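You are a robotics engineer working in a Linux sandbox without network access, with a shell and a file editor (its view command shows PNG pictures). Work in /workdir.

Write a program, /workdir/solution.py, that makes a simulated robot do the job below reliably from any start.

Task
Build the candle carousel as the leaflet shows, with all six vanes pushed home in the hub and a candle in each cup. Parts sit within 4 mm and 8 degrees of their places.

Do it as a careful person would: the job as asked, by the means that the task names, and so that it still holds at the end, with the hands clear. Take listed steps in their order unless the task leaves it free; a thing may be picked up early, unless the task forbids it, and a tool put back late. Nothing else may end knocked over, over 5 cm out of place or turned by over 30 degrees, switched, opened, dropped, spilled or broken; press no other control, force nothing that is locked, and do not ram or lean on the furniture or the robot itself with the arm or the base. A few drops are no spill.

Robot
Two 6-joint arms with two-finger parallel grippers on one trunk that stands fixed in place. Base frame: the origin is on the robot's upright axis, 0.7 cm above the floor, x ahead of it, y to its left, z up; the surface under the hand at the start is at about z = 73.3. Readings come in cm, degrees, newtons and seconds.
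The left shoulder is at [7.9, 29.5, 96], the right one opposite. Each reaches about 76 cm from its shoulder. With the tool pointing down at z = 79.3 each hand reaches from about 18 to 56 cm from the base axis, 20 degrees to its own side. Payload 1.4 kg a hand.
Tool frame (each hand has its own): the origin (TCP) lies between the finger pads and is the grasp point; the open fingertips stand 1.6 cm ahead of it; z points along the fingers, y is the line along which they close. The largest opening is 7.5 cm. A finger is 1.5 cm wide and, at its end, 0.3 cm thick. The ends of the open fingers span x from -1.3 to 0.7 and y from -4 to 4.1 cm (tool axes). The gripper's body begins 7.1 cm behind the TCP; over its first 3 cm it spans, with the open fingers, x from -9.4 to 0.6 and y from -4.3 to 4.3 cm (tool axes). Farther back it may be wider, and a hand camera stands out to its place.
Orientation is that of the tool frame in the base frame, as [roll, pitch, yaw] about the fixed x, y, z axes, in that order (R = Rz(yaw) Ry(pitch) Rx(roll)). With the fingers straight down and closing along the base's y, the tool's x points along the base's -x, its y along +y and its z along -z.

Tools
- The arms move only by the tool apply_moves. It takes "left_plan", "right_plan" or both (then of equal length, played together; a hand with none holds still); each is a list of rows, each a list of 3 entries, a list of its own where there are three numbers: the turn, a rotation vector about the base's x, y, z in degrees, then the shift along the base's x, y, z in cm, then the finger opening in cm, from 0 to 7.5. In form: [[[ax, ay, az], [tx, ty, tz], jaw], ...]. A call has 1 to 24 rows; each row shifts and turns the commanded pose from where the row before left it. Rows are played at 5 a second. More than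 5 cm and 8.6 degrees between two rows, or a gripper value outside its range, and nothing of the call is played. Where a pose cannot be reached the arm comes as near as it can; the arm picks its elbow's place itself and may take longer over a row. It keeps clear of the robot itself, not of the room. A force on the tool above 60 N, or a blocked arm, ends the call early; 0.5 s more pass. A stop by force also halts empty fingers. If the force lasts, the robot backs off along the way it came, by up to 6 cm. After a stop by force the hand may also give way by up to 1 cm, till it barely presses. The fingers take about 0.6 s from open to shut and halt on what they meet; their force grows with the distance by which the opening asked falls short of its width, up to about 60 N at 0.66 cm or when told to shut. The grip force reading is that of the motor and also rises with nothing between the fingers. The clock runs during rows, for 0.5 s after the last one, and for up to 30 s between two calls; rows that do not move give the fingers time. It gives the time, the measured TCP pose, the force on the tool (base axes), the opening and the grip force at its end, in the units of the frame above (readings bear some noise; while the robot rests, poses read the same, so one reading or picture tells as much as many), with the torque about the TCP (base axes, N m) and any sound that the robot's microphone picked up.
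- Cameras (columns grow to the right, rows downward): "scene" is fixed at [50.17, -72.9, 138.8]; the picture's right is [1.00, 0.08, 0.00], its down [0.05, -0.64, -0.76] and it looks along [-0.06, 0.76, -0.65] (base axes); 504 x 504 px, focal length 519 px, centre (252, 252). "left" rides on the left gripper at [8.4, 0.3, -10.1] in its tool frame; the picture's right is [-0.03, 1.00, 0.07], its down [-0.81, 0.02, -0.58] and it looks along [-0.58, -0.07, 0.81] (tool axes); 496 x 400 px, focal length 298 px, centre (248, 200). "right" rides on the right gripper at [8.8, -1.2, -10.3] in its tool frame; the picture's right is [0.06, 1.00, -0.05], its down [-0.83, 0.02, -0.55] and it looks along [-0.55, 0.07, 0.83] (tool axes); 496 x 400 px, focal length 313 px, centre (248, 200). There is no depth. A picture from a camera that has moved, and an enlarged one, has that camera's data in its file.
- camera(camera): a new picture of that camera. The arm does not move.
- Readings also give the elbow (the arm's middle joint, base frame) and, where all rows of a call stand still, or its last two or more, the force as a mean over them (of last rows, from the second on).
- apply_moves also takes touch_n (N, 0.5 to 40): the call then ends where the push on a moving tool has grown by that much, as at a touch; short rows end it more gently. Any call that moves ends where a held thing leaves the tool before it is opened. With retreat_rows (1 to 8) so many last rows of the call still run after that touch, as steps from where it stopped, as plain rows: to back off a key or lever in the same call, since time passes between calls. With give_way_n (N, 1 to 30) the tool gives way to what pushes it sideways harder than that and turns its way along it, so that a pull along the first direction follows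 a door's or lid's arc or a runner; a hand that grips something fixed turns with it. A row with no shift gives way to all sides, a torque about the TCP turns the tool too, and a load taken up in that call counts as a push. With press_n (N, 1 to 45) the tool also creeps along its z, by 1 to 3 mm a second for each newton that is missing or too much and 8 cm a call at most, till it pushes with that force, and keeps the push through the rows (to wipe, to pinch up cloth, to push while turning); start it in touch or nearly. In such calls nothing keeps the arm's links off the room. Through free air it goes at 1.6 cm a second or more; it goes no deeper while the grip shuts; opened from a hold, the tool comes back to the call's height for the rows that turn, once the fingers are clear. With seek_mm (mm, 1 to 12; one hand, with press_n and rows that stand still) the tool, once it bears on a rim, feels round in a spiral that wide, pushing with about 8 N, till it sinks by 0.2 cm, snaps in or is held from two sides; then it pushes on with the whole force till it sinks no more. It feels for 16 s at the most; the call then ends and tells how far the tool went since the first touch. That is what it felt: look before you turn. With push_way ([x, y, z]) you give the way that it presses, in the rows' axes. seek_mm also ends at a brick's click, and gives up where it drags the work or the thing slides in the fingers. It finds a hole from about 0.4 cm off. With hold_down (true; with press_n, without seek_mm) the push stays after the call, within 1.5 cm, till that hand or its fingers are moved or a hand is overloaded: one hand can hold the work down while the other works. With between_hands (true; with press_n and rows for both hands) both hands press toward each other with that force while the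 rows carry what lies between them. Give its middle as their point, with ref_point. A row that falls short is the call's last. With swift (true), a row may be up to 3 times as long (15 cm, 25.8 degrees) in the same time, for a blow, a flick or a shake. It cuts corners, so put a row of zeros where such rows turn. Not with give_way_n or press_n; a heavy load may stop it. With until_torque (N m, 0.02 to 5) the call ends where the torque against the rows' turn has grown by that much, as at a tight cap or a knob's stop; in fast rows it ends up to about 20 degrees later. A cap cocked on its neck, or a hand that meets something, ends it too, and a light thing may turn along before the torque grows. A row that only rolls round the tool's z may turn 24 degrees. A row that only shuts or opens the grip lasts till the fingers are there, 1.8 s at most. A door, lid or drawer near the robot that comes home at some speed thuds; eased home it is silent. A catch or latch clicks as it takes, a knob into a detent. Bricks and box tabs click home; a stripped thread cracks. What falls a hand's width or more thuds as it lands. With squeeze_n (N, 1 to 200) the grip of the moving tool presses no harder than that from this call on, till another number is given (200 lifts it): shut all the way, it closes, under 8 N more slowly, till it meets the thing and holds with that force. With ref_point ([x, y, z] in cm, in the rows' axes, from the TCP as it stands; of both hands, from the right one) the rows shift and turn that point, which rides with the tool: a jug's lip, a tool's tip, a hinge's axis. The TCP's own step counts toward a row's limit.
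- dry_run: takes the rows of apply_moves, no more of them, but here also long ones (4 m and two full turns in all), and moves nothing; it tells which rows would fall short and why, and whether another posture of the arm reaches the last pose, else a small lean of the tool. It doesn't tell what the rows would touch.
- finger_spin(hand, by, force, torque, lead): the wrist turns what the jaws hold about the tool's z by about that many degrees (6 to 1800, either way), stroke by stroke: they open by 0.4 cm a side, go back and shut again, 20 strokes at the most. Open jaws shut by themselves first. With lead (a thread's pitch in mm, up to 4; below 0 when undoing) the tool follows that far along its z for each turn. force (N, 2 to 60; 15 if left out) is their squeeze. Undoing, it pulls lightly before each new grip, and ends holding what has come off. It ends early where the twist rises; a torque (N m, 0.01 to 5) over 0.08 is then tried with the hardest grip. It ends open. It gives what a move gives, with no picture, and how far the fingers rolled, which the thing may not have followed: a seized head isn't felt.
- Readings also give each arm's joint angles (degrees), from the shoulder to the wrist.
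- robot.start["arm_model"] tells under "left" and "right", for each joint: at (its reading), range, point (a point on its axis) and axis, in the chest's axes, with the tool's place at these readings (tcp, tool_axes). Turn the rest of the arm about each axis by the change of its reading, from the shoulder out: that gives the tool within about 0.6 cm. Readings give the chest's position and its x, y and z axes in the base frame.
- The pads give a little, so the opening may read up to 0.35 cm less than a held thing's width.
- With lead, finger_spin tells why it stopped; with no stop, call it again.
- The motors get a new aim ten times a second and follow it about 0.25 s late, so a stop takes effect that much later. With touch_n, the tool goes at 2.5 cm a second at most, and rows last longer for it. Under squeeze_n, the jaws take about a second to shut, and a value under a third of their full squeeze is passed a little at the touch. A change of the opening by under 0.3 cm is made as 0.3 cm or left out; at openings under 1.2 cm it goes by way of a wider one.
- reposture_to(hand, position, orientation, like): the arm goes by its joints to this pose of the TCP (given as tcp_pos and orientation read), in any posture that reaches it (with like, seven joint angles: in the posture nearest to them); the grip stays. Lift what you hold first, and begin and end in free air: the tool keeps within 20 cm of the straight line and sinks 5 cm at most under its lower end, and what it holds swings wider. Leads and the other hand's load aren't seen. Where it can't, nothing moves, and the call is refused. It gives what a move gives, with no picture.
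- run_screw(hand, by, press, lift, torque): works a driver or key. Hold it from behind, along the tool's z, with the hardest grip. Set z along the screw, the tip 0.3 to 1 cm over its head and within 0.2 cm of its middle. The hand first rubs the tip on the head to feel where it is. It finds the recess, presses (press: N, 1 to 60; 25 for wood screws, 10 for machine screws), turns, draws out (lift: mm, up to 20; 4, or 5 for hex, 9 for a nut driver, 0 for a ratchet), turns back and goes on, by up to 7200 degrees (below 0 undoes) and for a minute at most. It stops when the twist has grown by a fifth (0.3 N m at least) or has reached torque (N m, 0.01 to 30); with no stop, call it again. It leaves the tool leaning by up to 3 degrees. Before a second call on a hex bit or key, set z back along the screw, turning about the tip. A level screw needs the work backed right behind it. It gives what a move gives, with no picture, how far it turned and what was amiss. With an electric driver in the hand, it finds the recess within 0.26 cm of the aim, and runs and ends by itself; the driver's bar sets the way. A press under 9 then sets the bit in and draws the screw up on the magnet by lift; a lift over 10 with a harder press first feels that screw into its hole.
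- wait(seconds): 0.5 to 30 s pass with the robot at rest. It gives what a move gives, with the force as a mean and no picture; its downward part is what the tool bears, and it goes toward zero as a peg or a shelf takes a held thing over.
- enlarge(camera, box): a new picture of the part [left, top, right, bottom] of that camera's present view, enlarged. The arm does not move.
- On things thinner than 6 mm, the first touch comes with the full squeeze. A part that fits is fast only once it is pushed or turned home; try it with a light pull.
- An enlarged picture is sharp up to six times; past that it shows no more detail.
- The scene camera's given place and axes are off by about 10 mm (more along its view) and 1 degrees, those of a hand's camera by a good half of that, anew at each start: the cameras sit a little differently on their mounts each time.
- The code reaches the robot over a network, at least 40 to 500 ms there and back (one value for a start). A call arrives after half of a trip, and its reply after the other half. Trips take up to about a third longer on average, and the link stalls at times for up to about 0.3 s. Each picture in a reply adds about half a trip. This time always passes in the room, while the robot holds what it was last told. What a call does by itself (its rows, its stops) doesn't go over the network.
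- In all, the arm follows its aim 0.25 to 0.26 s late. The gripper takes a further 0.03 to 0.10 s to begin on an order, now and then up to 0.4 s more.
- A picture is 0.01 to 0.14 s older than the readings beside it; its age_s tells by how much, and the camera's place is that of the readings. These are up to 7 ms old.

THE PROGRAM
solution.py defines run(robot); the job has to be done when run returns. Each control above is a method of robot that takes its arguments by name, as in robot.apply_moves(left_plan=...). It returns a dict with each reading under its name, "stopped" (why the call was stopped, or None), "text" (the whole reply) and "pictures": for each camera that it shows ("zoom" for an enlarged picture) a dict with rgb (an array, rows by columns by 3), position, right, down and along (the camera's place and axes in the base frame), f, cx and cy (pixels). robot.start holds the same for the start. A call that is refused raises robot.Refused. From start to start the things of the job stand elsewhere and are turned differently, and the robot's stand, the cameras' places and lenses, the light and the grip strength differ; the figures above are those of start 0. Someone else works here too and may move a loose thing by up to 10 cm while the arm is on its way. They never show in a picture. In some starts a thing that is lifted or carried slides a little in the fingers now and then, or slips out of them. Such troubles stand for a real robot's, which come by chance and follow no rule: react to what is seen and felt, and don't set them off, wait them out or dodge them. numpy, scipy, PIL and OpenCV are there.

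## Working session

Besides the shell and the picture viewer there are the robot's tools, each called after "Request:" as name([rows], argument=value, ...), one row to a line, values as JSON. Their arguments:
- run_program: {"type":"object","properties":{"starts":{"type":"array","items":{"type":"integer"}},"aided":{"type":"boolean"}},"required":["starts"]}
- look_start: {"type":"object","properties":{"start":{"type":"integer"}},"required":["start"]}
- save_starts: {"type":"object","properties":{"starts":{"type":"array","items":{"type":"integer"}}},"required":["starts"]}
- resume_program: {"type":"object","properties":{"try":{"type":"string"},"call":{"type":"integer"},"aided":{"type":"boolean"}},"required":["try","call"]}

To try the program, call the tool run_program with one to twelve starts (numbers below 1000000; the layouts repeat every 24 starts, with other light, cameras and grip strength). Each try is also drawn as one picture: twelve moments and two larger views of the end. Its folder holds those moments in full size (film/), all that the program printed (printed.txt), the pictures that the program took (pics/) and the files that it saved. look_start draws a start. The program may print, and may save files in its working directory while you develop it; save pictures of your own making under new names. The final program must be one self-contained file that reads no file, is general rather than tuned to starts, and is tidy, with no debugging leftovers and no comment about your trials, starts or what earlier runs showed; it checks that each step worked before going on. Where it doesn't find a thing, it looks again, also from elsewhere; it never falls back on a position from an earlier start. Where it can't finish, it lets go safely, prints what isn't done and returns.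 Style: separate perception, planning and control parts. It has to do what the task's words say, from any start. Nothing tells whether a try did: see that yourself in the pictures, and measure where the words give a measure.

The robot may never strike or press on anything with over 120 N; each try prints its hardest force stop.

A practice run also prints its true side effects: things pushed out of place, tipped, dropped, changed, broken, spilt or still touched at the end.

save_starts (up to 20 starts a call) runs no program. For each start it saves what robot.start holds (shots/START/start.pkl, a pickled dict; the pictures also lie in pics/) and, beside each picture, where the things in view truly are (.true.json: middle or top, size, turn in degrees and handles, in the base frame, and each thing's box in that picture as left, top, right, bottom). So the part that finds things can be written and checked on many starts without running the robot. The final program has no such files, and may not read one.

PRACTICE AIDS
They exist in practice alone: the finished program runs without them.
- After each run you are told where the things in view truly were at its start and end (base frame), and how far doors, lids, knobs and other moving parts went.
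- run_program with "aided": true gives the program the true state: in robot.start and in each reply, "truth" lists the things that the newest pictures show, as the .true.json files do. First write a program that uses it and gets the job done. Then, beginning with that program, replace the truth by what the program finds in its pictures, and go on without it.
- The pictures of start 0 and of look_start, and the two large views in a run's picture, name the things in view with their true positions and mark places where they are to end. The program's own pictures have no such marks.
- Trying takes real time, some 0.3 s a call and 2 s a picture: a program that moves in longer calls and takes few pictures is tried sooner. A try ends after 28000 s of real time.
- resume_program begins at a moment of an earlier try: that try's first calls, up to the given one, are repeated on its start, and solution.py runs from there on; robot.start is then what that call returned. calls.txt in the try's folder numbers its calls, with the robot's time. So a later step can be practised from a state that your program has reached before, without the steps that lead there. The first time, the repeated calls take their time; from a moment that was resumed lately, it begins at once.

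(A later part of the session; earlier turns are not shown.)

```bash
cd /workdir && cat src/d_view.py src/e_fit.py src/f_belief.py src/g_world.py
```

```text
# ----------------------------------------------------------------------------------------
# Perception: pictures, fitting shapes to them, and one joint estimate of where things are.
# ----------------------------------------------------------------------------------------

# Each paint's hue and its leeway, then its least and greatest saturation.
PAINTS = {PLAIN: (0, 181, 0, 1), WOOD: (42, 26, 0.1, 0.75), WAX: (40, 24, 0.35, 1),
          RED: (-10, 26, 0.3, 1), GREEN: (125, 55, 0.1, 1), WHITE: (0, 181, 0, 0.3),
          BRASS: (42, 24, 0.2, 1), BROWN: (20, 40, 0.05, 1), GREY: (0, 181, 0, 0.3)}


class View:
    """One picture with its lens; the camera's pose is kept elsewhere."""

    def __init__(self, picture):
        self.rgb = picture["rgb"]
        self.f = picture["f"]
        self.centre = np.array([picture["cx"], picture["cy"]]) - 0.5
        self.size = np.array(self.rgb.shape[1::-1])
        levels = cv2.GaussianBlur(self.rgb.astype(np.float32), (0, 0), 0.9)
        around = cv2.GaussianBlur(levels, (0, 0), 4) + 20
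        gx, gy = (cv2.Scharr(levels, -1, i, 1 - i) / (32 * around) for i in (1, 0))
        gx, gy = (cv2.transform(g, 1.6 * np.eye(3) - 1 / 3) for g in (gx, gy))
        self.tensor = cv2.merge([cv2.transform(g, np.ones((1, 3)))
                                 for g in (gx * gx, gx * gy, gy * gy)])
        hue, saturation, _ = cv2.split(cv2.cvtColor(levels, cv2.COLOR_RGB2HSV))
        by_hue = sum((abs(wrap(np.arange(361) - middle)) < leeway) << paint
                     for paint, (middle, leeway, _, _) in PAINTS.items())
        by_saturation = sum((abs(np.linspace(0, 1, 101) - (low + high) / 2) <= (high - low) / 2)
                            << paint for paint, (_, _, low, high) in PAINTS.items())
        self.paints = np.uint16(by_hue[np.int16(hue)] & by_saturation[np.int16(saturation * 100)])

    @cached_property
    def halved(self):
        cx, cy = (self.centre + 0.5) / 2
        rgb = cv2.resize(self.rgb, None, fx=0.5, fy=0.5, interpolation=cv2.INTER_AREA)
        return View({"rgb": rgb, "f": self.f / 2, "cx": cx, "cy": cy})

    def pixels(self, points):
        return self.centre + self.f * points[..., :2] / np.maximum(points[..., 2:], 0.5)

    def rays(self, pixels):
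        return np.c_[(pixels - self.centre) / self.f, np.ones(len(pixels))]

    def shows(self, pixels, border=3):
        return np.all((pixels > border) & (pixels < self.size - 1 - border), -1)

    def contrast(self, pixels, normals):
        """Strength of the edges across the given normals; pixels is a 2-d array of points."""
        t = cv2.remap(self.tensor, np.float32(pixels), None, cv2.INTER_LINEAR)
        nx, ny = np.moveaxis(np.float32(normals), -1, 0)
        across = t[..., 0] * nx * nx + 2 * t[..., 1] * nx * ny + t[..., 2] * ny * ny
        return np.sqrt(np.abs(across)) - np.sqrt(np.abs(t[..., 0] + t[..., 2] - across))

    def painted(self, pixels, paint):
        """A weight that is low where the colour can't be the given paint."""
        flags = cv2.remap(self.paints, np.float32(pixels), None, cv2.INTER_NEAREST)
        return np.float32([0.2, 1])[(flags >> np.uint16(paint)) & 1]

    def likeness(self, pixels, normals, paint):
        """How much the picture looks like the border of something with the given paint."""
        c = np.maximum(self.contrast(pixels, normals), 0)
        return c / (c + 0.04) * self.painted(pixels - 2.5 * normals, paint)

    def edges_near(self, pixels, normals, paint, reach):
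        """Offsets and strengths of the edges met along each normal."""
        steps = np.arange(-reach - 1, reach + 2.0)
        line = pixels[:, None] + steps[:, None] * normals[:, None]
        aside = (normals[:, ::-1] * (1, -1))[:, None]
        c = sum(self.contrast(line + k * aside, normals[:, None]) for k in (-1.3, 0, 1.3)) / 3
        before, here, after = c[:, :-2], c[:, 1:-1], c[:, 2:]
        peak = (here > before) & (here >= after) & (here > 0.008)
        offsets = steps[1:-1] + peak * 0.5 * (after - before) / (2 * here - before - after + 1e-9)
        inside = self.painted(line[:, 1:-1] - 2.5 * normals[:, None], paint[:, None])
        return offsets, peak * here / (np.abs(here) + 0.04) * inside

    def seeds(self, paint, step, reach):
        """Pixels on a grid that have the given paint and a strong edge within reach."""
        strong = np.uint8(self.tensor[..., 0] + self.tensor[..., 2] > 0.04**2)
        near = cv2.dilate(strong, np.ones((2 * reach + 1,) * 2))
        return step * np.argwhere(((self.paints >> paint) & near)[::step, ::step])[:, ::-1]


def camera_pose(picture):
    return pose(np.array([picture[k] for k in ("right", "down", "along")]).T, picture["position"])


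@dataclass
class Fit:
    """Where a shape lies before a camera, and how well the picture bears that out."""
    relative: np.ndarray
    information: np.ndarray
    pull: np.ndarray
    quality: float
    support: int
    surprise: float

    @property
    def merit(self):
        return self.quality * min(1.0, 0.8 + self.support / 300) - 0.004 * self.surprise


class Matcher:
    """Aligns a shape's outline with the edges of a view.

    The seven unknowns are a nudge of the pose, in camera axes, and the change of size.
    `hidden` tells which points, in camera coordinates, other things cover."""

    def __init__(self, view, shape, relative, scale, spread, hidden=None):
        self.view, self.shape, self.hidden = view, shape, hidden
        self.relative, self.scale = relative, scale
        self.spread = spread + 1e-8 * np.eye(7)
        self.stiffness = np.linalg.inv(self.spread)

    def visible(self, change, most):
        """The part of the shape's outline that the view should show."""
        relative, scale = nudge(self.relative, change[:6]), self.scale + change[6]
        outline = self.shape.outline(inverse(relative)[:3, 3] / scale)
        points = apply(relative, scale * outline[0])
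        keep = np.flatnonzero(self.view.shows(self.view.pixels(points)) & (points[:, 2] > 2))
        keep = keep[::len(keep) // (2 * most) + 1]
        if self.hidden and len(keep):
            keep = keep[~self.hidden(points[keep])]
        return [column[keep[::len(keep) // most + 1]] for column in outline]

    def trace(self, change, outline):
        """Outline pixels, their normals, paints, depths and slopes against the unknowns."""
        relative, scale = nudge(self.relative, change[:6]), self.scale + change[6]
        arms, along, outward = (column @ relative[:3, :3].T for column in outline[:3])
        points = scale * arms + relative[:3, 3]
        pixels = self.view.pixels(points)
        normals = unit(self.view.pixels(points + 0.01 * along) - pixels)[:, ::-1] * (1, -1)
        normals[np.sum(normals * (self.view.pixels(points + 0.01 * outward) - pixels), 1) < 0] *= -1
        depth = points[:, 2:]
        slope = np.c_[normals, -np.sum(normals * points[:, :2] / depth, 1)] * self.view.f / depth
        slopes = np.c_[slope, np.radians(np.cross(scale * arms, slope)), np.sum(slope * arms, 1)]
        return pixels, normals, outline[3] * outward.any(1), depth[:, 0], slopes

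    def slides(self, change, count):
        """Starting values that slide the whole outline onto strong edges."""
        pixels, normals, paint, depth, _ = self.trace(change, self.visible(change, 120))
        if len(pixels) < 12:
            return []
        f, relative = self.view.f, nudge(self.relative, change[:6])
        ray = self.view.rays(pixels).mean(0)
        slope = np.c_[np.eye(2), -ray[:2]] * f / depth.mean()
        arm = ray * depth.mean() - relative[:3, 3]
        slopes = np.c_[slope, np.radians(np.cross(arm, slope)), slope @ arm / self.scale]
        spread = slopes @ self.spread @ slopes.T + np.eye(2)
        reach = np.minimum(3.5 * np.sqrt(np.diag(spread)), 130)
        if reach.max() < 6:
            return [change]
        step = max(1.5, reach.max() / 40)
        grid = np.stack(np.meshgrid(*(np.arange(-r, r, step) for r in reach)), -1)
        shifts = grid.reshape(-1, 2)
        score = self.view.likeness(pixels[:, None] + shifts, normals[:, None], paint[:, None])
        score = cv2.GaussianBlur(score.mean(0).reshape(grid.shape[:2]), (0, 0), 1.0)
        peak = (score == cv2.dilate(score, np.ones((5, 5)))).ravel()
        weighted = shifts @ np.linalg.inv(spread)
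        score = score.ravel() * peak * np.exp(-0.02 * np.sum(weighted * shifts, 1))
        best = [i for i in np.argsort(-score)[:count] if score[i] > 0.6 * score.max()]
        return [change + self.spread @ slopes.T @ weighted[i] for i in best] + [change]

    def refine(self, change, blurs):
        outline = self.visible(change, 150)
        for blur in (*blurs, 2, 1.3):
            if blur == 2:
                outline = self.visible(change, 400)
            pixels, normals, paint, depth, slopes = self.trace(change, outline)
            if len(pixels) < 12:
                return None
            offsets, strength = self.view.edges_near(pixels, normals, paint, int(2.5 * blur) + 2)
            noise = np.maximum(0.4 * blur, 0.012 * self.view.f / depth)
            trust = min(1.0, 80 / len(pixels)) / noise**2
            # Blur makes a whole outline look a little swollen or shrunk; that is allowed for.
            swelling = (paint != PLAIN) * (0.4 + 0.008 * self.view.f / depth)
            expected = np.zeros((len(pixels), 1))
            for width in (blur, blur, 0.8 * blur, 0.7 * blur):
                pull = strength * np.exp(-0.5 * ((offsets - expected) / width)**2)
                chosen, weights = offsets[np.arange(len(pixels)), pull.argmax(1)], pull.max(1) * trust
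                swollen = weights * swelling / (1 + weights @ swelling**2)
                weighted = slopes.T * weights - np.outer(slopes.T @ (weights * swelling), swollen)
                information = weighted @ slopes
                step = np.linalg.solve(information + self.stiffness,
                                       weighted @ chosen - self.stiffness @ change)
                expected = (slopes @ step + swelling * (swollen @ (chosen - slopes @ step)))[:, None]
            change = change + step
        near = np.abs(offsets - expected) < np.maximum(1.2, 3 * noise)[:, None]
        quality = np.minimum((strength * near).max(1) / 0.35, 1).mean()
        return Fit(nudge(self.relative, change[:6]), information,
                   (information + self.stiffness) @ change, quality, len(pixels),
                   change @ self.stiffness @ change)

    def best(self, good=0.8):
        """The best fit, or None if too little is in view."""
        fits = []
        for change in self.slides(np.zeros(7), 3):
            for blurs in ((3,), (14, 8, 5, 3)):
                if max((fit.merit for fit in fits), default=0) < good:
                    fits += filter(None, [self.refine(change, blurs)])
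        return max(fits, key=lambda fit: fit.merit, default=None)

    def scores(self, shifts):
        """How well the outline matches the picture after each of many shifts in space."""
        outline = self.visible(np.zeros(7), 60)
        if len(outline[0]) < 12:
            return np.zeros(len(shifts))
        _, normals, paint, _, _ = self.trace(np.zeros(7), outline)
        points = np.float32(apply(self.relative, self.scale * outline[0]))[:, None]
        return np.concatenate([
            self.view.likeness(self.view.pixels(points + some), normals[:, None], paint[:, None])
            .mean(0) for some in np.array_split(np.float32(shifts), len(shifts) // 5000 + 1)])


class Frame:
    """A camera, a tool or a part, placed in its parent's frame."""

    def __init__(self, kind, parent, local):
        self.kind, self.parent, self.local = kind, parent, local
        self.slot = None

    @property
    def pose(self):
        return self.parent.pose @ self.local if self.parent else self.local

    def slopes(self):
        """The nudge of the local pose for each of this frame's unknowns."""
        return np.eye(6)

    def correct(self, step):
        self.local = nudge(self.local, step)


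class Linkage(Frame):
    """An arm's end; its unknowns are the offsets of the joints' readings."""

    def __init__(self, parent, kinematics, q):
        super().__init__("linkage", parent, kinematics.forward(q))
        self.kinematics, self.q, self.offsets = kinematics, q, np.zeros(6)

    def slopes(self):
        return self.kinematics.jacobian(self.q + self.offsets)

    def correct(self, step):
        self.offsets = self.offsets + step
        self.local = self.kinematics.forward(self.q + self.offsets)


class Belief:
    """A Kalman filter over the kit's size and the poses of all frames."""

    def __init__(self):
        self.scale = 1.0
        self.spread = np.array([[0.03**2]])
        self.frames = []

    def add(self, frame, doubt):
        frame.slot = slice(len(self.spread), len(self.spread) + 6)
        self.spread = np.pad(self.spread, (0, 6))
        self.frames.append(frame)
        self.loosen(frame, doubt)
        return frame

    def loosen(self, frame, doubt, about=None):
        """Add doubt in the parent's axes, for shifts and for turns about a point of the parent."""
        root = carry(np.zeros(3) if about is None else frame.local[:3, 3] - about) * doubt
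        self.spread[frame.slot, frame.slot] += root @ root.T

    def fade(self, frame, local, doubt, keep=0.0):
        """Draw a frame toward the given local pose, keeping a share of what was known."""
        frame.local = between(local, frame.local, keep)
        self.spread[frame.slot] *= keep
        self.spread[:, frame.slot] *= keep
        self.loosen(frame, np.sqrt(1 - keep**2) * np.array(doubt))

    def slopes(self, frame, seen_from):
        """Slopes, against all unknowns, of a frame's nudge in another's axes and of the size."""
        slopes = np.zeros((7, len(self.spread)))
        slopes[6, 0] = 1
        point, axes = frame.pose[:3, 3], seen_from.pose[:3, :3]
        for link, sign in ((frame, 1), (seen_from, -1)):
            while link:
                outer = link.parent.pose[:3, :3] if link.parent else np.eye(3)
                restate = carry((point - link.pose[:3, 3]) @ outer, axes.T @ outer)
                slopes[:6, link.slot] += sign * restate @ link.slopes()
                link = link.parent
        return slopes

    def relation(self, frame, seen_from):
        """A frame's pose in another frame, the kit's size, and their spread."""
        slopes = self.slopes(frame, seen_from)
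        return inverse(seen_from.pose) @ frame.pose, self.scale, slopes @ self.spread @ slopes.T

    def attach(self, frame, parent):
        """From now on the frame moves with the new parent."""
        change = np.eye(len(self.spread))
        change[frame.slot] = self.slopes(frame, parent)[:6]
        self.spread = change @ self.spread @ change.T
        frame.local, frame.parent = inverse(parent.pose) @ frame.pose, parent

    def absorb(self, frame, camera, fit, noise):
        """Take in a fit; `noise` is the spread of the errors that the fit itself can't see."""
        slopes = self.slopes(frame, camera)
        shared = self.spread @ slopes.T
        gain = shared @ np.linalg.inv(np.eye(7) + fit.information @ (slopes @ shared + noise))
        step = gain @ fit.pull
        spread = self.spread - gain @ fit.information @ shared.T
        self.spread = (spread + spread.T) / 2
        self.scale += step[0]
        for each in self.frames:
            each.correct(step[each.slot])


class Arm:
    """What is known of one arm: its readings, its frames and the room that it takes up."""

    SIGNS = {"left": (-1, 1, 1, 1, 1, -1), "right": (1, 1, 1, 1, -1, 1)}
    PLAY = np.array([0.15, 0.09, 0.03, 0, 0, 0])
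    SAG = (0.1, 0.1, 0.1, 0.25, 0.25, 0.25)

    def __init__(self, side, start, belief):
        self.side, self.belief = side, belief
        self.kinematics = Kinematics(start["arm_model"][side], np.array(start["chest position"]))
        self.q, self.opening = self._joints(start), start[f"{side}_grip_width"]
        stand = belief.add(Frame("stand", None, pose()), (0.7, 0.7, 0.7, 0.2, 0.2, 0))
        self.linkage = belief.add(Linkage(stand, self.kinematics, self.q), (1, 2, 2, 3, 2, 3))
        self.tool = belief.add(Frame("tool", self.linkage, pose()), self.SAG)
        told = Rotation.from_euler("xyz", start[f"{side}_orientation"], degrees=True).as_matrix()
        mount = inverse(pose(told, start[f"{side}_tcp_pos"])) @ camera_pose(start["pictures"][side])
        self.camera = belief.add(Frame(side, self.tool, mount), (0.7, 0.7, 0.7, 0.5, 0.5, 0.5))

    def _joints(self, reply):
        angles = np.array(reply[f"{self.side}_joint angles"])[[0, 1, 3, 4, 5, 6]]
        return (angles - (0, 0, 0, 0, 90, 0)) * self.SIGNS[self.side]

    def read(self, reply):
        q = self._joints(reply)
        self.belief.fade(self.tool, pose(), self.SAG, np.exp(-0.03 - length(q - self.q) / 50))
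        self.q, self.opening = q, reply[f"{self.side}_grip_width"]
        self.linkage.q = np.clip(self.linkage.q, q - self.PLAY, q + self.PLAY)
        self.linkage.correct(0)

    def tool_at(self, q):
        """Where the tool truly is at the given readings."""
        link = self.linkage
        return link.parent.pose @ self.kinematics.forward(q + link.offsets) @ self.tool.local

    def joints_for(self, tool):
        """The readings at which the tool truly has the given pose."""
        link = self.linkage
        ideal = inverse(link.parent.pose) @ tool @ inverse(self.tool.local)
        return self.kinematics.solve(ideal) - link.offsets

    def room(self, q):
        """Degrees left before a joint's limit or the stretched elbow."""
        room = self.kinematics.room(q)
        return np.minimum(room.min(-1), (room[..., 2] - 8) / 2)

    def bearing(self, point):
        return heading(point - self.kinematics.shoulder)

    def balls(self, q, opening):
        """Centres and radii of balls that stand for the hand, the camera and the links."""
        eye = self.camera.local[:3, 3]
        stalk = [(*at, 1.0) for at in spaced((0, 0, -11), eye, 2)]
        hand = np.vstack([hand_balls(round(opening, 1)), (*eye + (0.6, 0, -0.8), 1.8), *stalk])
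        joints = self.kinematics.chain(q + self.linkage.offsets)[:4]
        links = [a + (b - a) * share for a, b, count in zip(joints, joints[1:], (7, 7, 3))
                 for share in np.arange(count) / count]
        centres = [apply(self.tool_at(q), hand[:, :3]),
                   apply(self.linkage.parent.pose, np.stack(links, -2))]
        return np.concatenate(centres, -2), np.r_[hand[:, 3], np.full(len(links), 4.5)]


class World:
    """The arms, the fixed camera, the board and the parts whose places are known."""

    def __init__(self, start):
        self.belief = Belief()
        self.arms = [Arm(side, start, self.belief) for side in ("left", "right")]
        self.overview = self.belief.add(
            Frame("scene", None, camera_pose(start["pictures"]["scene"])), (1.3, 1.3, 1.8, 1, 1, 1))
        self.board = self.base = None
        self.parts = []

    @property
    def scale(self):
        return self.belief.scale

    def other(self, arm):
        return self.arms[arm is self.arms[0]]

    def of_kind(self, kind):
        return [part for part in self.parts if part.kind == kind]

    def held_by(self, arm):
        return next((part for part in self.parts if part.parent is arm.tool), None)

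    def points(self, part, points):
        """Points of the unit-sized model, in the room."""
        return apply(part.pose, self.scale * np.asarray(points))

    def middle(self, part):
        return self.points(part, SHAPES[part.kind].middle)
```

```bash
cd /workdir && cat src/h_eyes.py src/i_plan.py
```

```text
def turns(yaws, *tilts):
    return [rot(yaw * Z) @ rot(tilt) for yaw in yaws for tilt in tilts or [0 * Z]]


@dataclass
class Looks:
    """How to search for a kind of part: a point of it, its paint there, and how it may lie."""
    count: int
    least: float
    anchor: tuple
    paint: int
    usual: list
    fallen: list


LOOKS = {
    "base": Looks(1, 0.6, (0, 0, PLATE_TOP), PLAIN, turns(range(-180, 0, 6)), []),
    "turntable": Looks(1, 0.6, (0, -2.8, 1.5), WHITE, turns(range(0, 360, 25)),
                       turns(range(0, 360, 8), 104 * X, -104 * X)),
    "post": Looks(2, 0.6, (0, 0, 8), RED, turns([0]), turns(range(0, 180, 5), 90 * Y)),
    "hub": Looks(1, 0.7, (1.7, 0, 1.8), RED, turns(range(0, 360, 50)),
                 turns(range(0, 360, 15), -90 * Y, -133 * Y)),
    "bridge": Looks(1, 0.7, (3, 0, 0.6), GREEN, turns(np.arange(0, 360, 8)),
                    turns(np.arange(0, 360, 8), 90 * X)),
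    "vane": Looks(6, 0.66, (8, 0, 0), WOOD, turns(range(0, 360, 8), -5 * X, -35 * X), []),
    "candle": Looks(4, 0.88, (0, 0, 2.8), WAX, turns([0]), turns(range(0, 360, 15), 90 * Y)),
}
TABLE_HEIGHT = 73.3  # as told; only the first guess for the cameras
WORK_AREA = block((16, 76), (-58, 66), (TABLE_HEIGHT, TABLE_HEIGHT + 15))
FIT_NOISE = np.diag([0.015, 0.015, 0.05, 0.25, 0.25, 0.15, 0.002])**2


class Eyes:
    """Takes pictures and brings what they show into the world's estimate."""

    def __init__(self, robot, world):
        self.robot, self.world = robot, world
        self.lenses = {name: View(picture) for name, picture in robot.start["pictures"].items()}

    def _enlarged(self, camera, corner, size):
        box = [int(v) for v in (*corner, *(corner + size))]
        return self.robot.enlarge(camera=camera.kind, box=box)["pictures"]["zoom"]

    def _frame(self, camera, points):
        """Corner and size of the part of a camera's picture that holds the points."""
        lens = self.lenses[camera.kind]
        pixels = np.clip(lens.pixels(apply(inverse(camera.pose), points)), 0, lens.size)
        size = 2 * np.round(lens.size / 2 * np.clip((np.ptp(pixels, axis=0) / lens.size).max(),
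                                                    1 / 6, 1))
        corner = np.round((pixels.min(0) + pixels.max(0) - size) / 2)
        return np.clip(corner, 0, lens.size - size), size

    def snap(self, camera, points=None):
        """A picture of all that a camera sees, or enlarged on some points of the room."""
        whole = np.zeros(2), self.lenses[camera.kind].size
        return View(self._enlarged(camera, *(whole if points is None
                                             else self._frame(camera, points))))

    def panorama(self):
        """The fixed camera's view of the work area, joined from four enlarged pictures."""
        camera = self.world.overview
        corner, size = self._frame(camera, WORK_AREA)
        tiles = [[self._enlarged(camera, corner + size / 2 * (column, row), size / 2)
                  for column in range(2)] for row in range(2)]
        rgb = np.vstack([np.hstack([tile["rgb"] for tile in row]) for row in tiles])
        return View({**tiles[0][0], "rgb": rgb})

    def cover(self, camera, target=None):
        """A test of which points before a camera are hidden by anything but the target."""
        world, into_camera = self.world, inverse(camera.pose)
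        bodies = [(SHAPES[part.kind], into_camera @ part.pose, world.scale, 0.02)
                  for part in world.parts if part is not target]
        balls = []
        for arm in world.arms:
            own = camera is arm.camera
            bodies.append((hand_shape(round(arm.opening, 1)), into_camera @ arm.tool.pose, 1,
                           0.1 if own else 0.3))
            centres, radii = arm.balls(arm.q, arm.opening)
            balls += [] if own else list(np.c_[apply(into_camera, centres), radii][radii > 3])
        balls = np.array(balls)

        def behind(points, centres, radii):
            along = np.clip(unit(points) @ centres.T, 0, length(points)[:, None])
            return length(along[..., None] * unit(points)[:, None] - centres) < radii

        def hidden(points):
            covered = behind(points, balls[:, :3], balls[:, 3]).any(1)
            for shape, place, scale, grow in bodies:
                middle = apply(place, [scale * shape.middle])
                near = ~covered & behind(points, middle, scale * shape.radius + grow)[:, 0]
                if near.any():
                    inward = inverse(place)
                    covered[near] = shape.hides(apply(inward, points[near]) / scale,
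                                                inward[:3, 3] / scale, grow)
            return covered

        return hidden

    def _matcher(self, view, camera, part):
        return Matcher(view, SHAPES[part.kind], *self.world.belief.relation(part, camera),
                       self.cover(camera, part))

    def match(self, view, camera, part):
        """True if the view shows the part, False if it should but doesn't, None if it can't."""
        fit = self._matcher(view, camera, part).best()
        if fit is None or fit.support < 25:
            return None
        if fit.merit > 0.5:
            self.world.belief.absorb(part, camera, fit, FIT_NOISE)
        return fit.merit > 0.5

    def look(self, camera, *parts, margin=1.5):
        """Take one picture of the parts and tell for each whether it was seen."""
        shown = [self.world.points(part, self._matcher(self.lenses[camera.kind], camera, part)
                                   .visible(np.zeros(7), 100)[0]) for part in parts]
        if max(map(len, shown)) < 25:
            return [None] * len(parts)
        view = self.snap(camera, np.vstack([points + margin * way for points in shown
                                            for way in (X, -X, Y, -Y, Z, -Z)]))
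        return [self.match(view, camera, part) for part in parts]

    def locate_camera(self, arm, views):
        """Find how the camera sits on the hand, from views of the fingers at several openings."""
        belief, rigid = self.world.belief, np.diag([1, 1, 1, 1, 1, 1, 0])

        def matcher(view, opening):
            relative, _, spread = belief.relation(arm.tool, arm.camera)
            return Matcher(view, hand_shape(opening), relative, 1.0, rigid @ spread @ rigid)

        shifts = block(*[np.arange(-2.7, 2.7, 0.14)] * 3)
        shifts = shifts[length(shifts) < 2.8]
        score = sum(matcher(view.halved, opening).scores(shifts) for view, opening in views)
        belief.fade(arm.camera, arm.camera.local @ shift(*-shifts[score.argmax()]),
                    (0.3, 0.3, 0.3, 0.5, 0.5, 0.5))
        for view, opening in views:
            fit = matcher(view, opening).best()
            if fit and fit.merit > 0.5:
                fit.information, fit.pull = rigid @ fit.information @ rigid, rigid @ fit.pull
                belief.absorb(arm.tool, arm.camera, fit, FIT_NOISE)

    def guesses(self, view, camera, kind, rotations):
        """Poses in the room at which the view roughly shows such a part, the likeliest first."""
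        world, looks, shape = self.world, LOOKS[kind], SHAPES[kind]
        eye, axes, scale = camera.pose[:3, 3], camera.pose[:3, :3], world.scale
        floor = world.board.pose[2, 3] if world.board else TABLE_HEIGHT + BOARD_THICKNESS
        rays = view.rays(view.seeds(looks.paint, 1 + (kind in ("base", "vane")), 5)) @ axes.T
        rays, hidden, found = rays[unit(rays)[:, 2] < -0.3], self.cover(camera), []

        @lru_cache
        def cells(height):
            spots = eye + rays * (height - eye[2]) / rays[:, 2:]
            spots = spots[np.all((spots > WORK_AREA[0]) & (spots < WORK_AREA[-1]), 1)]
            spots = spots[~hidden((spots - eye) @ axes)] if len(spots) else spots
            cell = np.round(spots[:, :2] / (0.3 * (eye[2] - floor))) @ (1, 1000)
            return [spots[cell == key] for key in np.unique(cell)]

        for rotation in rotations:
            anchor = scale * rotation @ looks.anchor
            height = floor + anchor[2] - scale * (shape.corners @ rotation[2]).min()
            for spots in cells(round(height, 1)):
                guess = inverse(camera.pose) @ pose(rotation, spots.mean(0) - anchor)
                score = Matcher(view, shape, guess, scale, np.eye(7)).scores(
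                    (spots - spots.mean(0)) @ axes)
                for _ in range(min(looks.count, 3)):
                    best = score.argmax()
                    found.append((score[best], pose(rotation, spots[best] - anchor)))
                    score[length(spots - spots[best]) < 1.5] = 0
        return [place for score, place in sorted(found, key=lambda f: -f[0]) if score > 0.15]

    def search(self, view, camera, kind, rotations):
        """Fits of parts of a kind anywhere in a view, the best first."""
        world, shape, hidden = self.world, SHAPES[kind], self.cover(camera)
        root = np.zeros((7, 7))
        root[:6, :6] = carry(np.zeros(3), camera.pose[:3, :3].T) * resting_doubt(kind)
        root[6, 6] = np.sqrt(world.belief.spread[0, 0])
        tried, fits = [], []
        for place in self.guesses(view.halved, camera, kind, rotations):
            middle = apply(place, shape.middle)
            if len(tried) < 6 + 4 * LOOKS[kind].count and sum(
                    length(middle - other) < 1.5 for other in tried) < 2:
                tried.append(middle)
                matcher = Matcher(view, shape, inverse(camera.pose) @ place, world.scale,
                                  root @ root.T, hidden)
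                fits += filter(None, [matcher.refine(np.zeros(7), (5, 3, 3))])
        return sorted((f for f in fits if f.merit > LOOKS[kind].least), key=lambda f: -f.merit)

    def discover(self, view, camera, fallen=False):
        """Add to the world those missing parts that a view shows."""
        world = self.world
        for kind, looks in LOOKS.items():
            if len(world.of_kind(kind)) == looks.count or not (world.board or kind == "base"):
                continue
            for fit in self.search(view, camera, kind, looks.usual + fallen * looks.fallen):
                if len(world.of_kind(kind)) < looks.count and self._unexplained(camera, kind, fit):
                    self._enter(kind, camera.pose @ fit.relative)
                    self.match(view, camera, world.parts[-1])

    def _unexplained(self, camera, kind, fit):
        """Whether a fit lies on pixels that no known part accounts for."""
        shape = SHAPES[kind]
        inner = self.world.scale * (shape.middle + 0.8 * (shape.cloud[::3] - shape.middle))
        return self.cover(camera, self.world.base)(2 * apply(fit.relative, inner)).mean() < 0.6

    def _enter(self, kind, place):
        world = self.world
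        doubt = resting_doubt(kind)
        if world.board is None:
            level_place = pose(rot(heading(place[:3, 0]) * Z), place[:3, 3])
            world.board = world.belief.add(Frame("board", None, level_place),
                                           (5, 5, 1.5, 0.1, 0.1, 5))
            doubt = (0.3, 0.3, 0.01, 0.01, 0.01, 1)
        part = Frame(kind, world.board, inverse(world.board.pose) @ place)
        world.parts.append(world.belief.add(part, doubt))
        if kind == "base":
            world.base = part


def resting_doubt(kind):
    """How far the pose of a part that lies about may be from a rough guess."""
    tilt = {"vane": 12, "bridge": 8, "base": 0.1}.get(kind, 2)
    return np.array([0.7, 0.7, 0.7, tilt, tilt, 6])


# ----------------------------------------------------------------------------------------
# Planning: clearances, routes, viewpoints and grasps.
# ----------------------------------------------------------------------------------------

class Trouble(Exception):
    """A step did not work out."""


class Space:
    """What one arm, with whatever it holds, has to keep clear of."""

    def __init__(self, world, arm, opening, without=(), alone=False):
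        self.world, self.arm, self.opening = world, arm, opening
        held = world.held_by(arm)
        clouds = [world.points(part, SHAPES[part.kind].cloud) for part in world.parts
                  if part is not held and part not in without]
        if not alone:
            other = world.other(arm)
            centres, radii = other.balls(other.q, other.opening)
            clouds += [centres + np.outer(radii, way) for way in unit(block(*[(-1, 0, 1)] * 3))]
        self.tree = cKDTree(np.vstack(clouds))
        self.load = np.zeros((0, 3))
        if held and held not in without:
            self.load = apply(held.local, world.scale * thinned(SHAPES[held.kind].cloud, 0.8))

    def clearance(self, q):
        """The least gap at each of some postures; bulky parts of the arm count as nearer."""
        centres, radii = self.arm.balls(q, self.opening)
        centres = np.concatenate([centres, apply(self.arm.tool_at(q), self.load)], -2)
        radii = np.r_[radii, np.zeros(len(self.load))]
        gaps = np.empty(centres.shape[:-1])
        for which, reach in ((radii < 1.5, 3.5), (radii >= 1.5, 8)):
            gaps[:, which] = self.tree.query(centres[:, which], 1, 0.03, 2, reach)[0]
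        if self.world.board:
            scale = self.world.scale
            fixed = scale * SHAPES["board"].distance(
                apply(inverse(self.world.board.pose), centres) / scale)
            gaps = np.minimum(gaps, fixed + 0.45 * (radii < 1))
        return np.minimum(((gaps - radii) * np.where(radii < 1.5, 1, 0.7)).min(1), 2.3)

    def strain(self, tools, least=0.5):
        """A cost for each tool pose: infinite where it is out of reach or touches something."""
        q = self.arm.joints_for(tools)
        room = self.arm.room(q)
        gaps = np.zeros(len(q))
        if np.any(room > 3):
            gaps[room > 3] = self.clearance(q[room > 3])
        cost = (4 * np.maximum(1.3 - gaps, 0)**2 + (np.maximum(14 - room, 0) / 7)**2
                + (q[:, 4] / 70)**2 + (q[:, 5] / 150)**2)
        return np.where(gaps > least, cost, np.inf)

    def _waypoints(self, start, goal):
        kinematics, nodes = self.arm.kinematics, [start, goal]
        for share, up, back in itertools.product((0, 1, 0.3, 0.7), (0, 3, 7, 12, 19, 27, 36),
                                                 (0, 4, 10, 18, 28)):
            q = start + share * (goal - start)
            nodes.append(kinematics.solve(shift(*up * Z - back * level(q[0])) @ kinematics.forward(q)))
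        low, high = kinematics.limits.T
        return np.vstack([nodes[:2], np.clip(nodes[2:], low + (4, 4, 20, 4, 4, 4), high - 4)])

    def route(self, goal, margin=2.0):
        """Postures that lead from the present one to the goal, away from all things."""
        nodes = self._waypoints(self.arm.q, goal)
        ends = self.clearance(nodes[:2])

        def passable(q):
            ramp = 0.85 * ends - 0.25 + 0.1 * travel(q[:, None] - nodes[:2])
            return self.clearance(q) > np.minimum(ramp.min(1), margin)

        usable = passable(nodes) | (np.arange(len(nodes)) < 2)
        cost = (travel(nodes[:, None] - nodes) + 2) * np.outer(usable, usable)
        checked = set()
        for _ in range(600):
            before = dijkstra(cost, indices=1, return_predecessors=True)[1]
            if before[0] < 0:
                break
            way = [0]
            while way[-1] != 1:
                way.append(before[way[-1]])
            for a, b in set(zip(way, way[1:])) - checked:
                checked.add((a, b))
                if not all(passable(np.linspace(nodes[a], nodes[b], int(cost[a, b] / step) + 3)[1:-1])
                           .all() for step in (6, 1)):
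                    cost[[a, b]] *= 1.03
                    cost[:, [a, b]] *= 1.03
                    cost[a, b] = cost[b, a] = 0
            if cost[way[:-1], way[1:]].all():
                return nodes[way[1:]]
        if margin > 0.5:
            return self.route(goal, margin / 2.2)
        raise Trouble(f"the {self.arm.side} arm finds no free way")


def travel(change):
    """Roughly how far the hand moves when the joints change by so much."""
    change = np.asarray(change)
    return length(np.concatenate([change[..., [0, 4, 5]] * (0.8, 0.35, 0.2),
                                  np.cumsum(change[..., 1:4], -1) * 0.45], -1))


def viewpoint(world, arm, target, aside, elevation, distance):
    """A free posture from which the hand's camera sees the target about as asked."""
    changes = block((0, -15, 15, -35, 35), (0, -10, 10, -22, 22), (0, -5, 5, 11, 18))
    tools = []
    for yaw, down, far in changes + (arm.bearing(target) + aside, elevation, distance):
        sight = pointing(target, yaw, 90 - down)[:3, 2]
        tools.append(pointing(target - far * sight, yaw, 66 - down) @ shift(*-arm.camera.local[:3, 3]))
    cost = Space(world, arm, 7.5).strain(np.array(tools), 2.0) + length(changes / (15, 10, 5))
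    if not np.isfinite(cost.min()):
        raise Trouble(f"the {arm.side} camera has no place to look from")
    return arm.joints_for(tools[cost.argmin()])


@dataclass
class Grasp:
    """The tool's pose in a part's frame, the pinched point of the tool, and the width there."""
    local: np.ndarray
    pinch: np.ndarray
    width: float
    cost: float

    @property
    def opening(self):
        return min(self.width + 2.2, 7.5)


# For each kind of part: where it may be pinched, the yaw there, its width, and a cost.
HOLDS = {
    "turntable": [((0, 0, 15), 0, 0.56, 0), ((0, 0, 9), 0, 1.44, 1)],
    "candle": [((0, 0, 3.3), 0, 1.74, 0)],
    "post": [((0, 0, 13), 0, 1.64, 0), ((0, 0, 8), 0, 1.6, 2)],
    "bridge": [((x, 0, 0.55), 0, 2.49, cost) for x, cost in ((0, 0), (-3.5, 1), (3.5, 2))],
    "hub": [((0, 0, 3.55), 0, 1.5, 0)],
    "vane": [((2.75, 0, 0), 180, 1.06, 0), ((2.75, 0, 0), 0, 1.06, 1)],
}
SYMMETRIES = {kind: np.array([turn(angle * axis) for angle in range(0, 360, step)])
              for kind, axis, step in (("turntable", Z, 12), ("candle", Z, 12), ("post", Z, 12),
                                       ("bridge", Z, 180), ("hub", Z, 12), ("vane", X, 180))}


def grasps(kind, scale):
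    depths = {"bridge": (0.2, 0.45, 0.9), "vane": (0.2, 0.45, 0.9), "hub": (0.7,)}.get(kind, (1.2,))
    for (spot, yaw, width, cost), depth, tilt in itertools.product(HOLDS[kind], depths,
                                                                   range(-10, 91, 5)):
        pinch = np.array([0.1 - 0.36 * depth, 0, 1.68 - 0.93 * depth])
        local = pointing(scale * np.array(spot), yaw, tilt) @ shift(*-pinch)
        yield Grasp(local, pinch, scale * width, cost + ((tilt - 20) / 30)**2 + 4 * (1.2 - depth))


@dataclass(eq=False)
class Seat:
    """Where a part belongs, at unit size: its pose on the host, the point of it that goes in
    first, the way in (in the part's axes) and how deep it goes."""
    name: str
    kind: str
    host: str
    local: np.ndarray
    depth: float
    way: np.ndarray
    part: Frame = None

    def home(self, world):
        host = world.of_kind(self.host)[0]
        return host.pose @ pose(self.local[:3, :3], world.scale * self.local[:3, 3])

    def nearest(self, world, place):
        """Of the equally good poses in the seat, the one turned least from the given pose."""
        homes = self.home(world) @ SYMMETRIES[self.kind]
        home = homes[length(rotvec(inverse(homes) @ place)).argmin()]
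        return home @ turn(rotvec(inverse(home) @ place) * Z) if len(homes) > 2 else home


def leaflet():
    """The seats in the order of the leaflet."""
    foot = PLATE_TOP - POST_SHOULDERS[0]
    return [
        Seat("the turntable", "turntable", "base", shift(z=TURNTABLE_REST),
             PIN_TOP - TURNTABLE_REST, -Z),
        *(Seat("a candle", "candle", "base", shift(*cup + CUP_FLOOR * Z), CUP_TOP - CUP_FLOOR, -Z)
          for cup in CUPS[[3, 1, 2, 0]]),
        *(Seat("a post", "post", "base", shift(x, 0, foot), POST_SHOULDERS[0], -Z)
          for x in (POST_SPACING, -POST_SPACING)),
        Seat("the bridge", "bridge", "base", shift(z=foot + POST_SHOULDERS[1]), 1.3, -Z),
        Seat("the hub", "hub", "turntable", shift(z=SHAFT_TOP - 1.5), 1.5, -Z),
    ]


def plan_transfer(world, arm, part, homes):
    """The cheapest grasp for taking a part to one of some poses: cost, grasp and that pose."""
    best = np.inf, None, None
    symmetries, spaces = SYMMETRIES[part.kind], {}
    homes = (np.array(homes)[:, None] @ symmetries).reshape(-1, 4, 4)
    for grasp in sorted(grasps(part.kind, world.scale), key=lambda g: g.cost):
        if grasp.cost > best[0]:
            break
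        if grasp.width not in spaces:
            spaces[grasp.width] = (Space(world, arm, grasp.opening, alone=True),
                                   Space(world, arm, grasp.width + 1.2, [part], alone=True))
        taking = spaces[grasp.width][0].strain(part.pose @ symmetries @ grasp.local)
        if grasp.cost + taking.min() < best[0]:
            giving = spaces[grasp.width][1].strain(homes @ grasp.local)
            cost = grasp.cost + taking.min() + 1.5 * giving.min()
            if cost < best[0]:
                twin = symmetries[taking.argmin()]
                best = (cost, Grasp(twin @ grasp.local, grasp.pinch, grasp.width, cost),
                        homes[giving.argmin()] @ inverse(twin))
    return best
```

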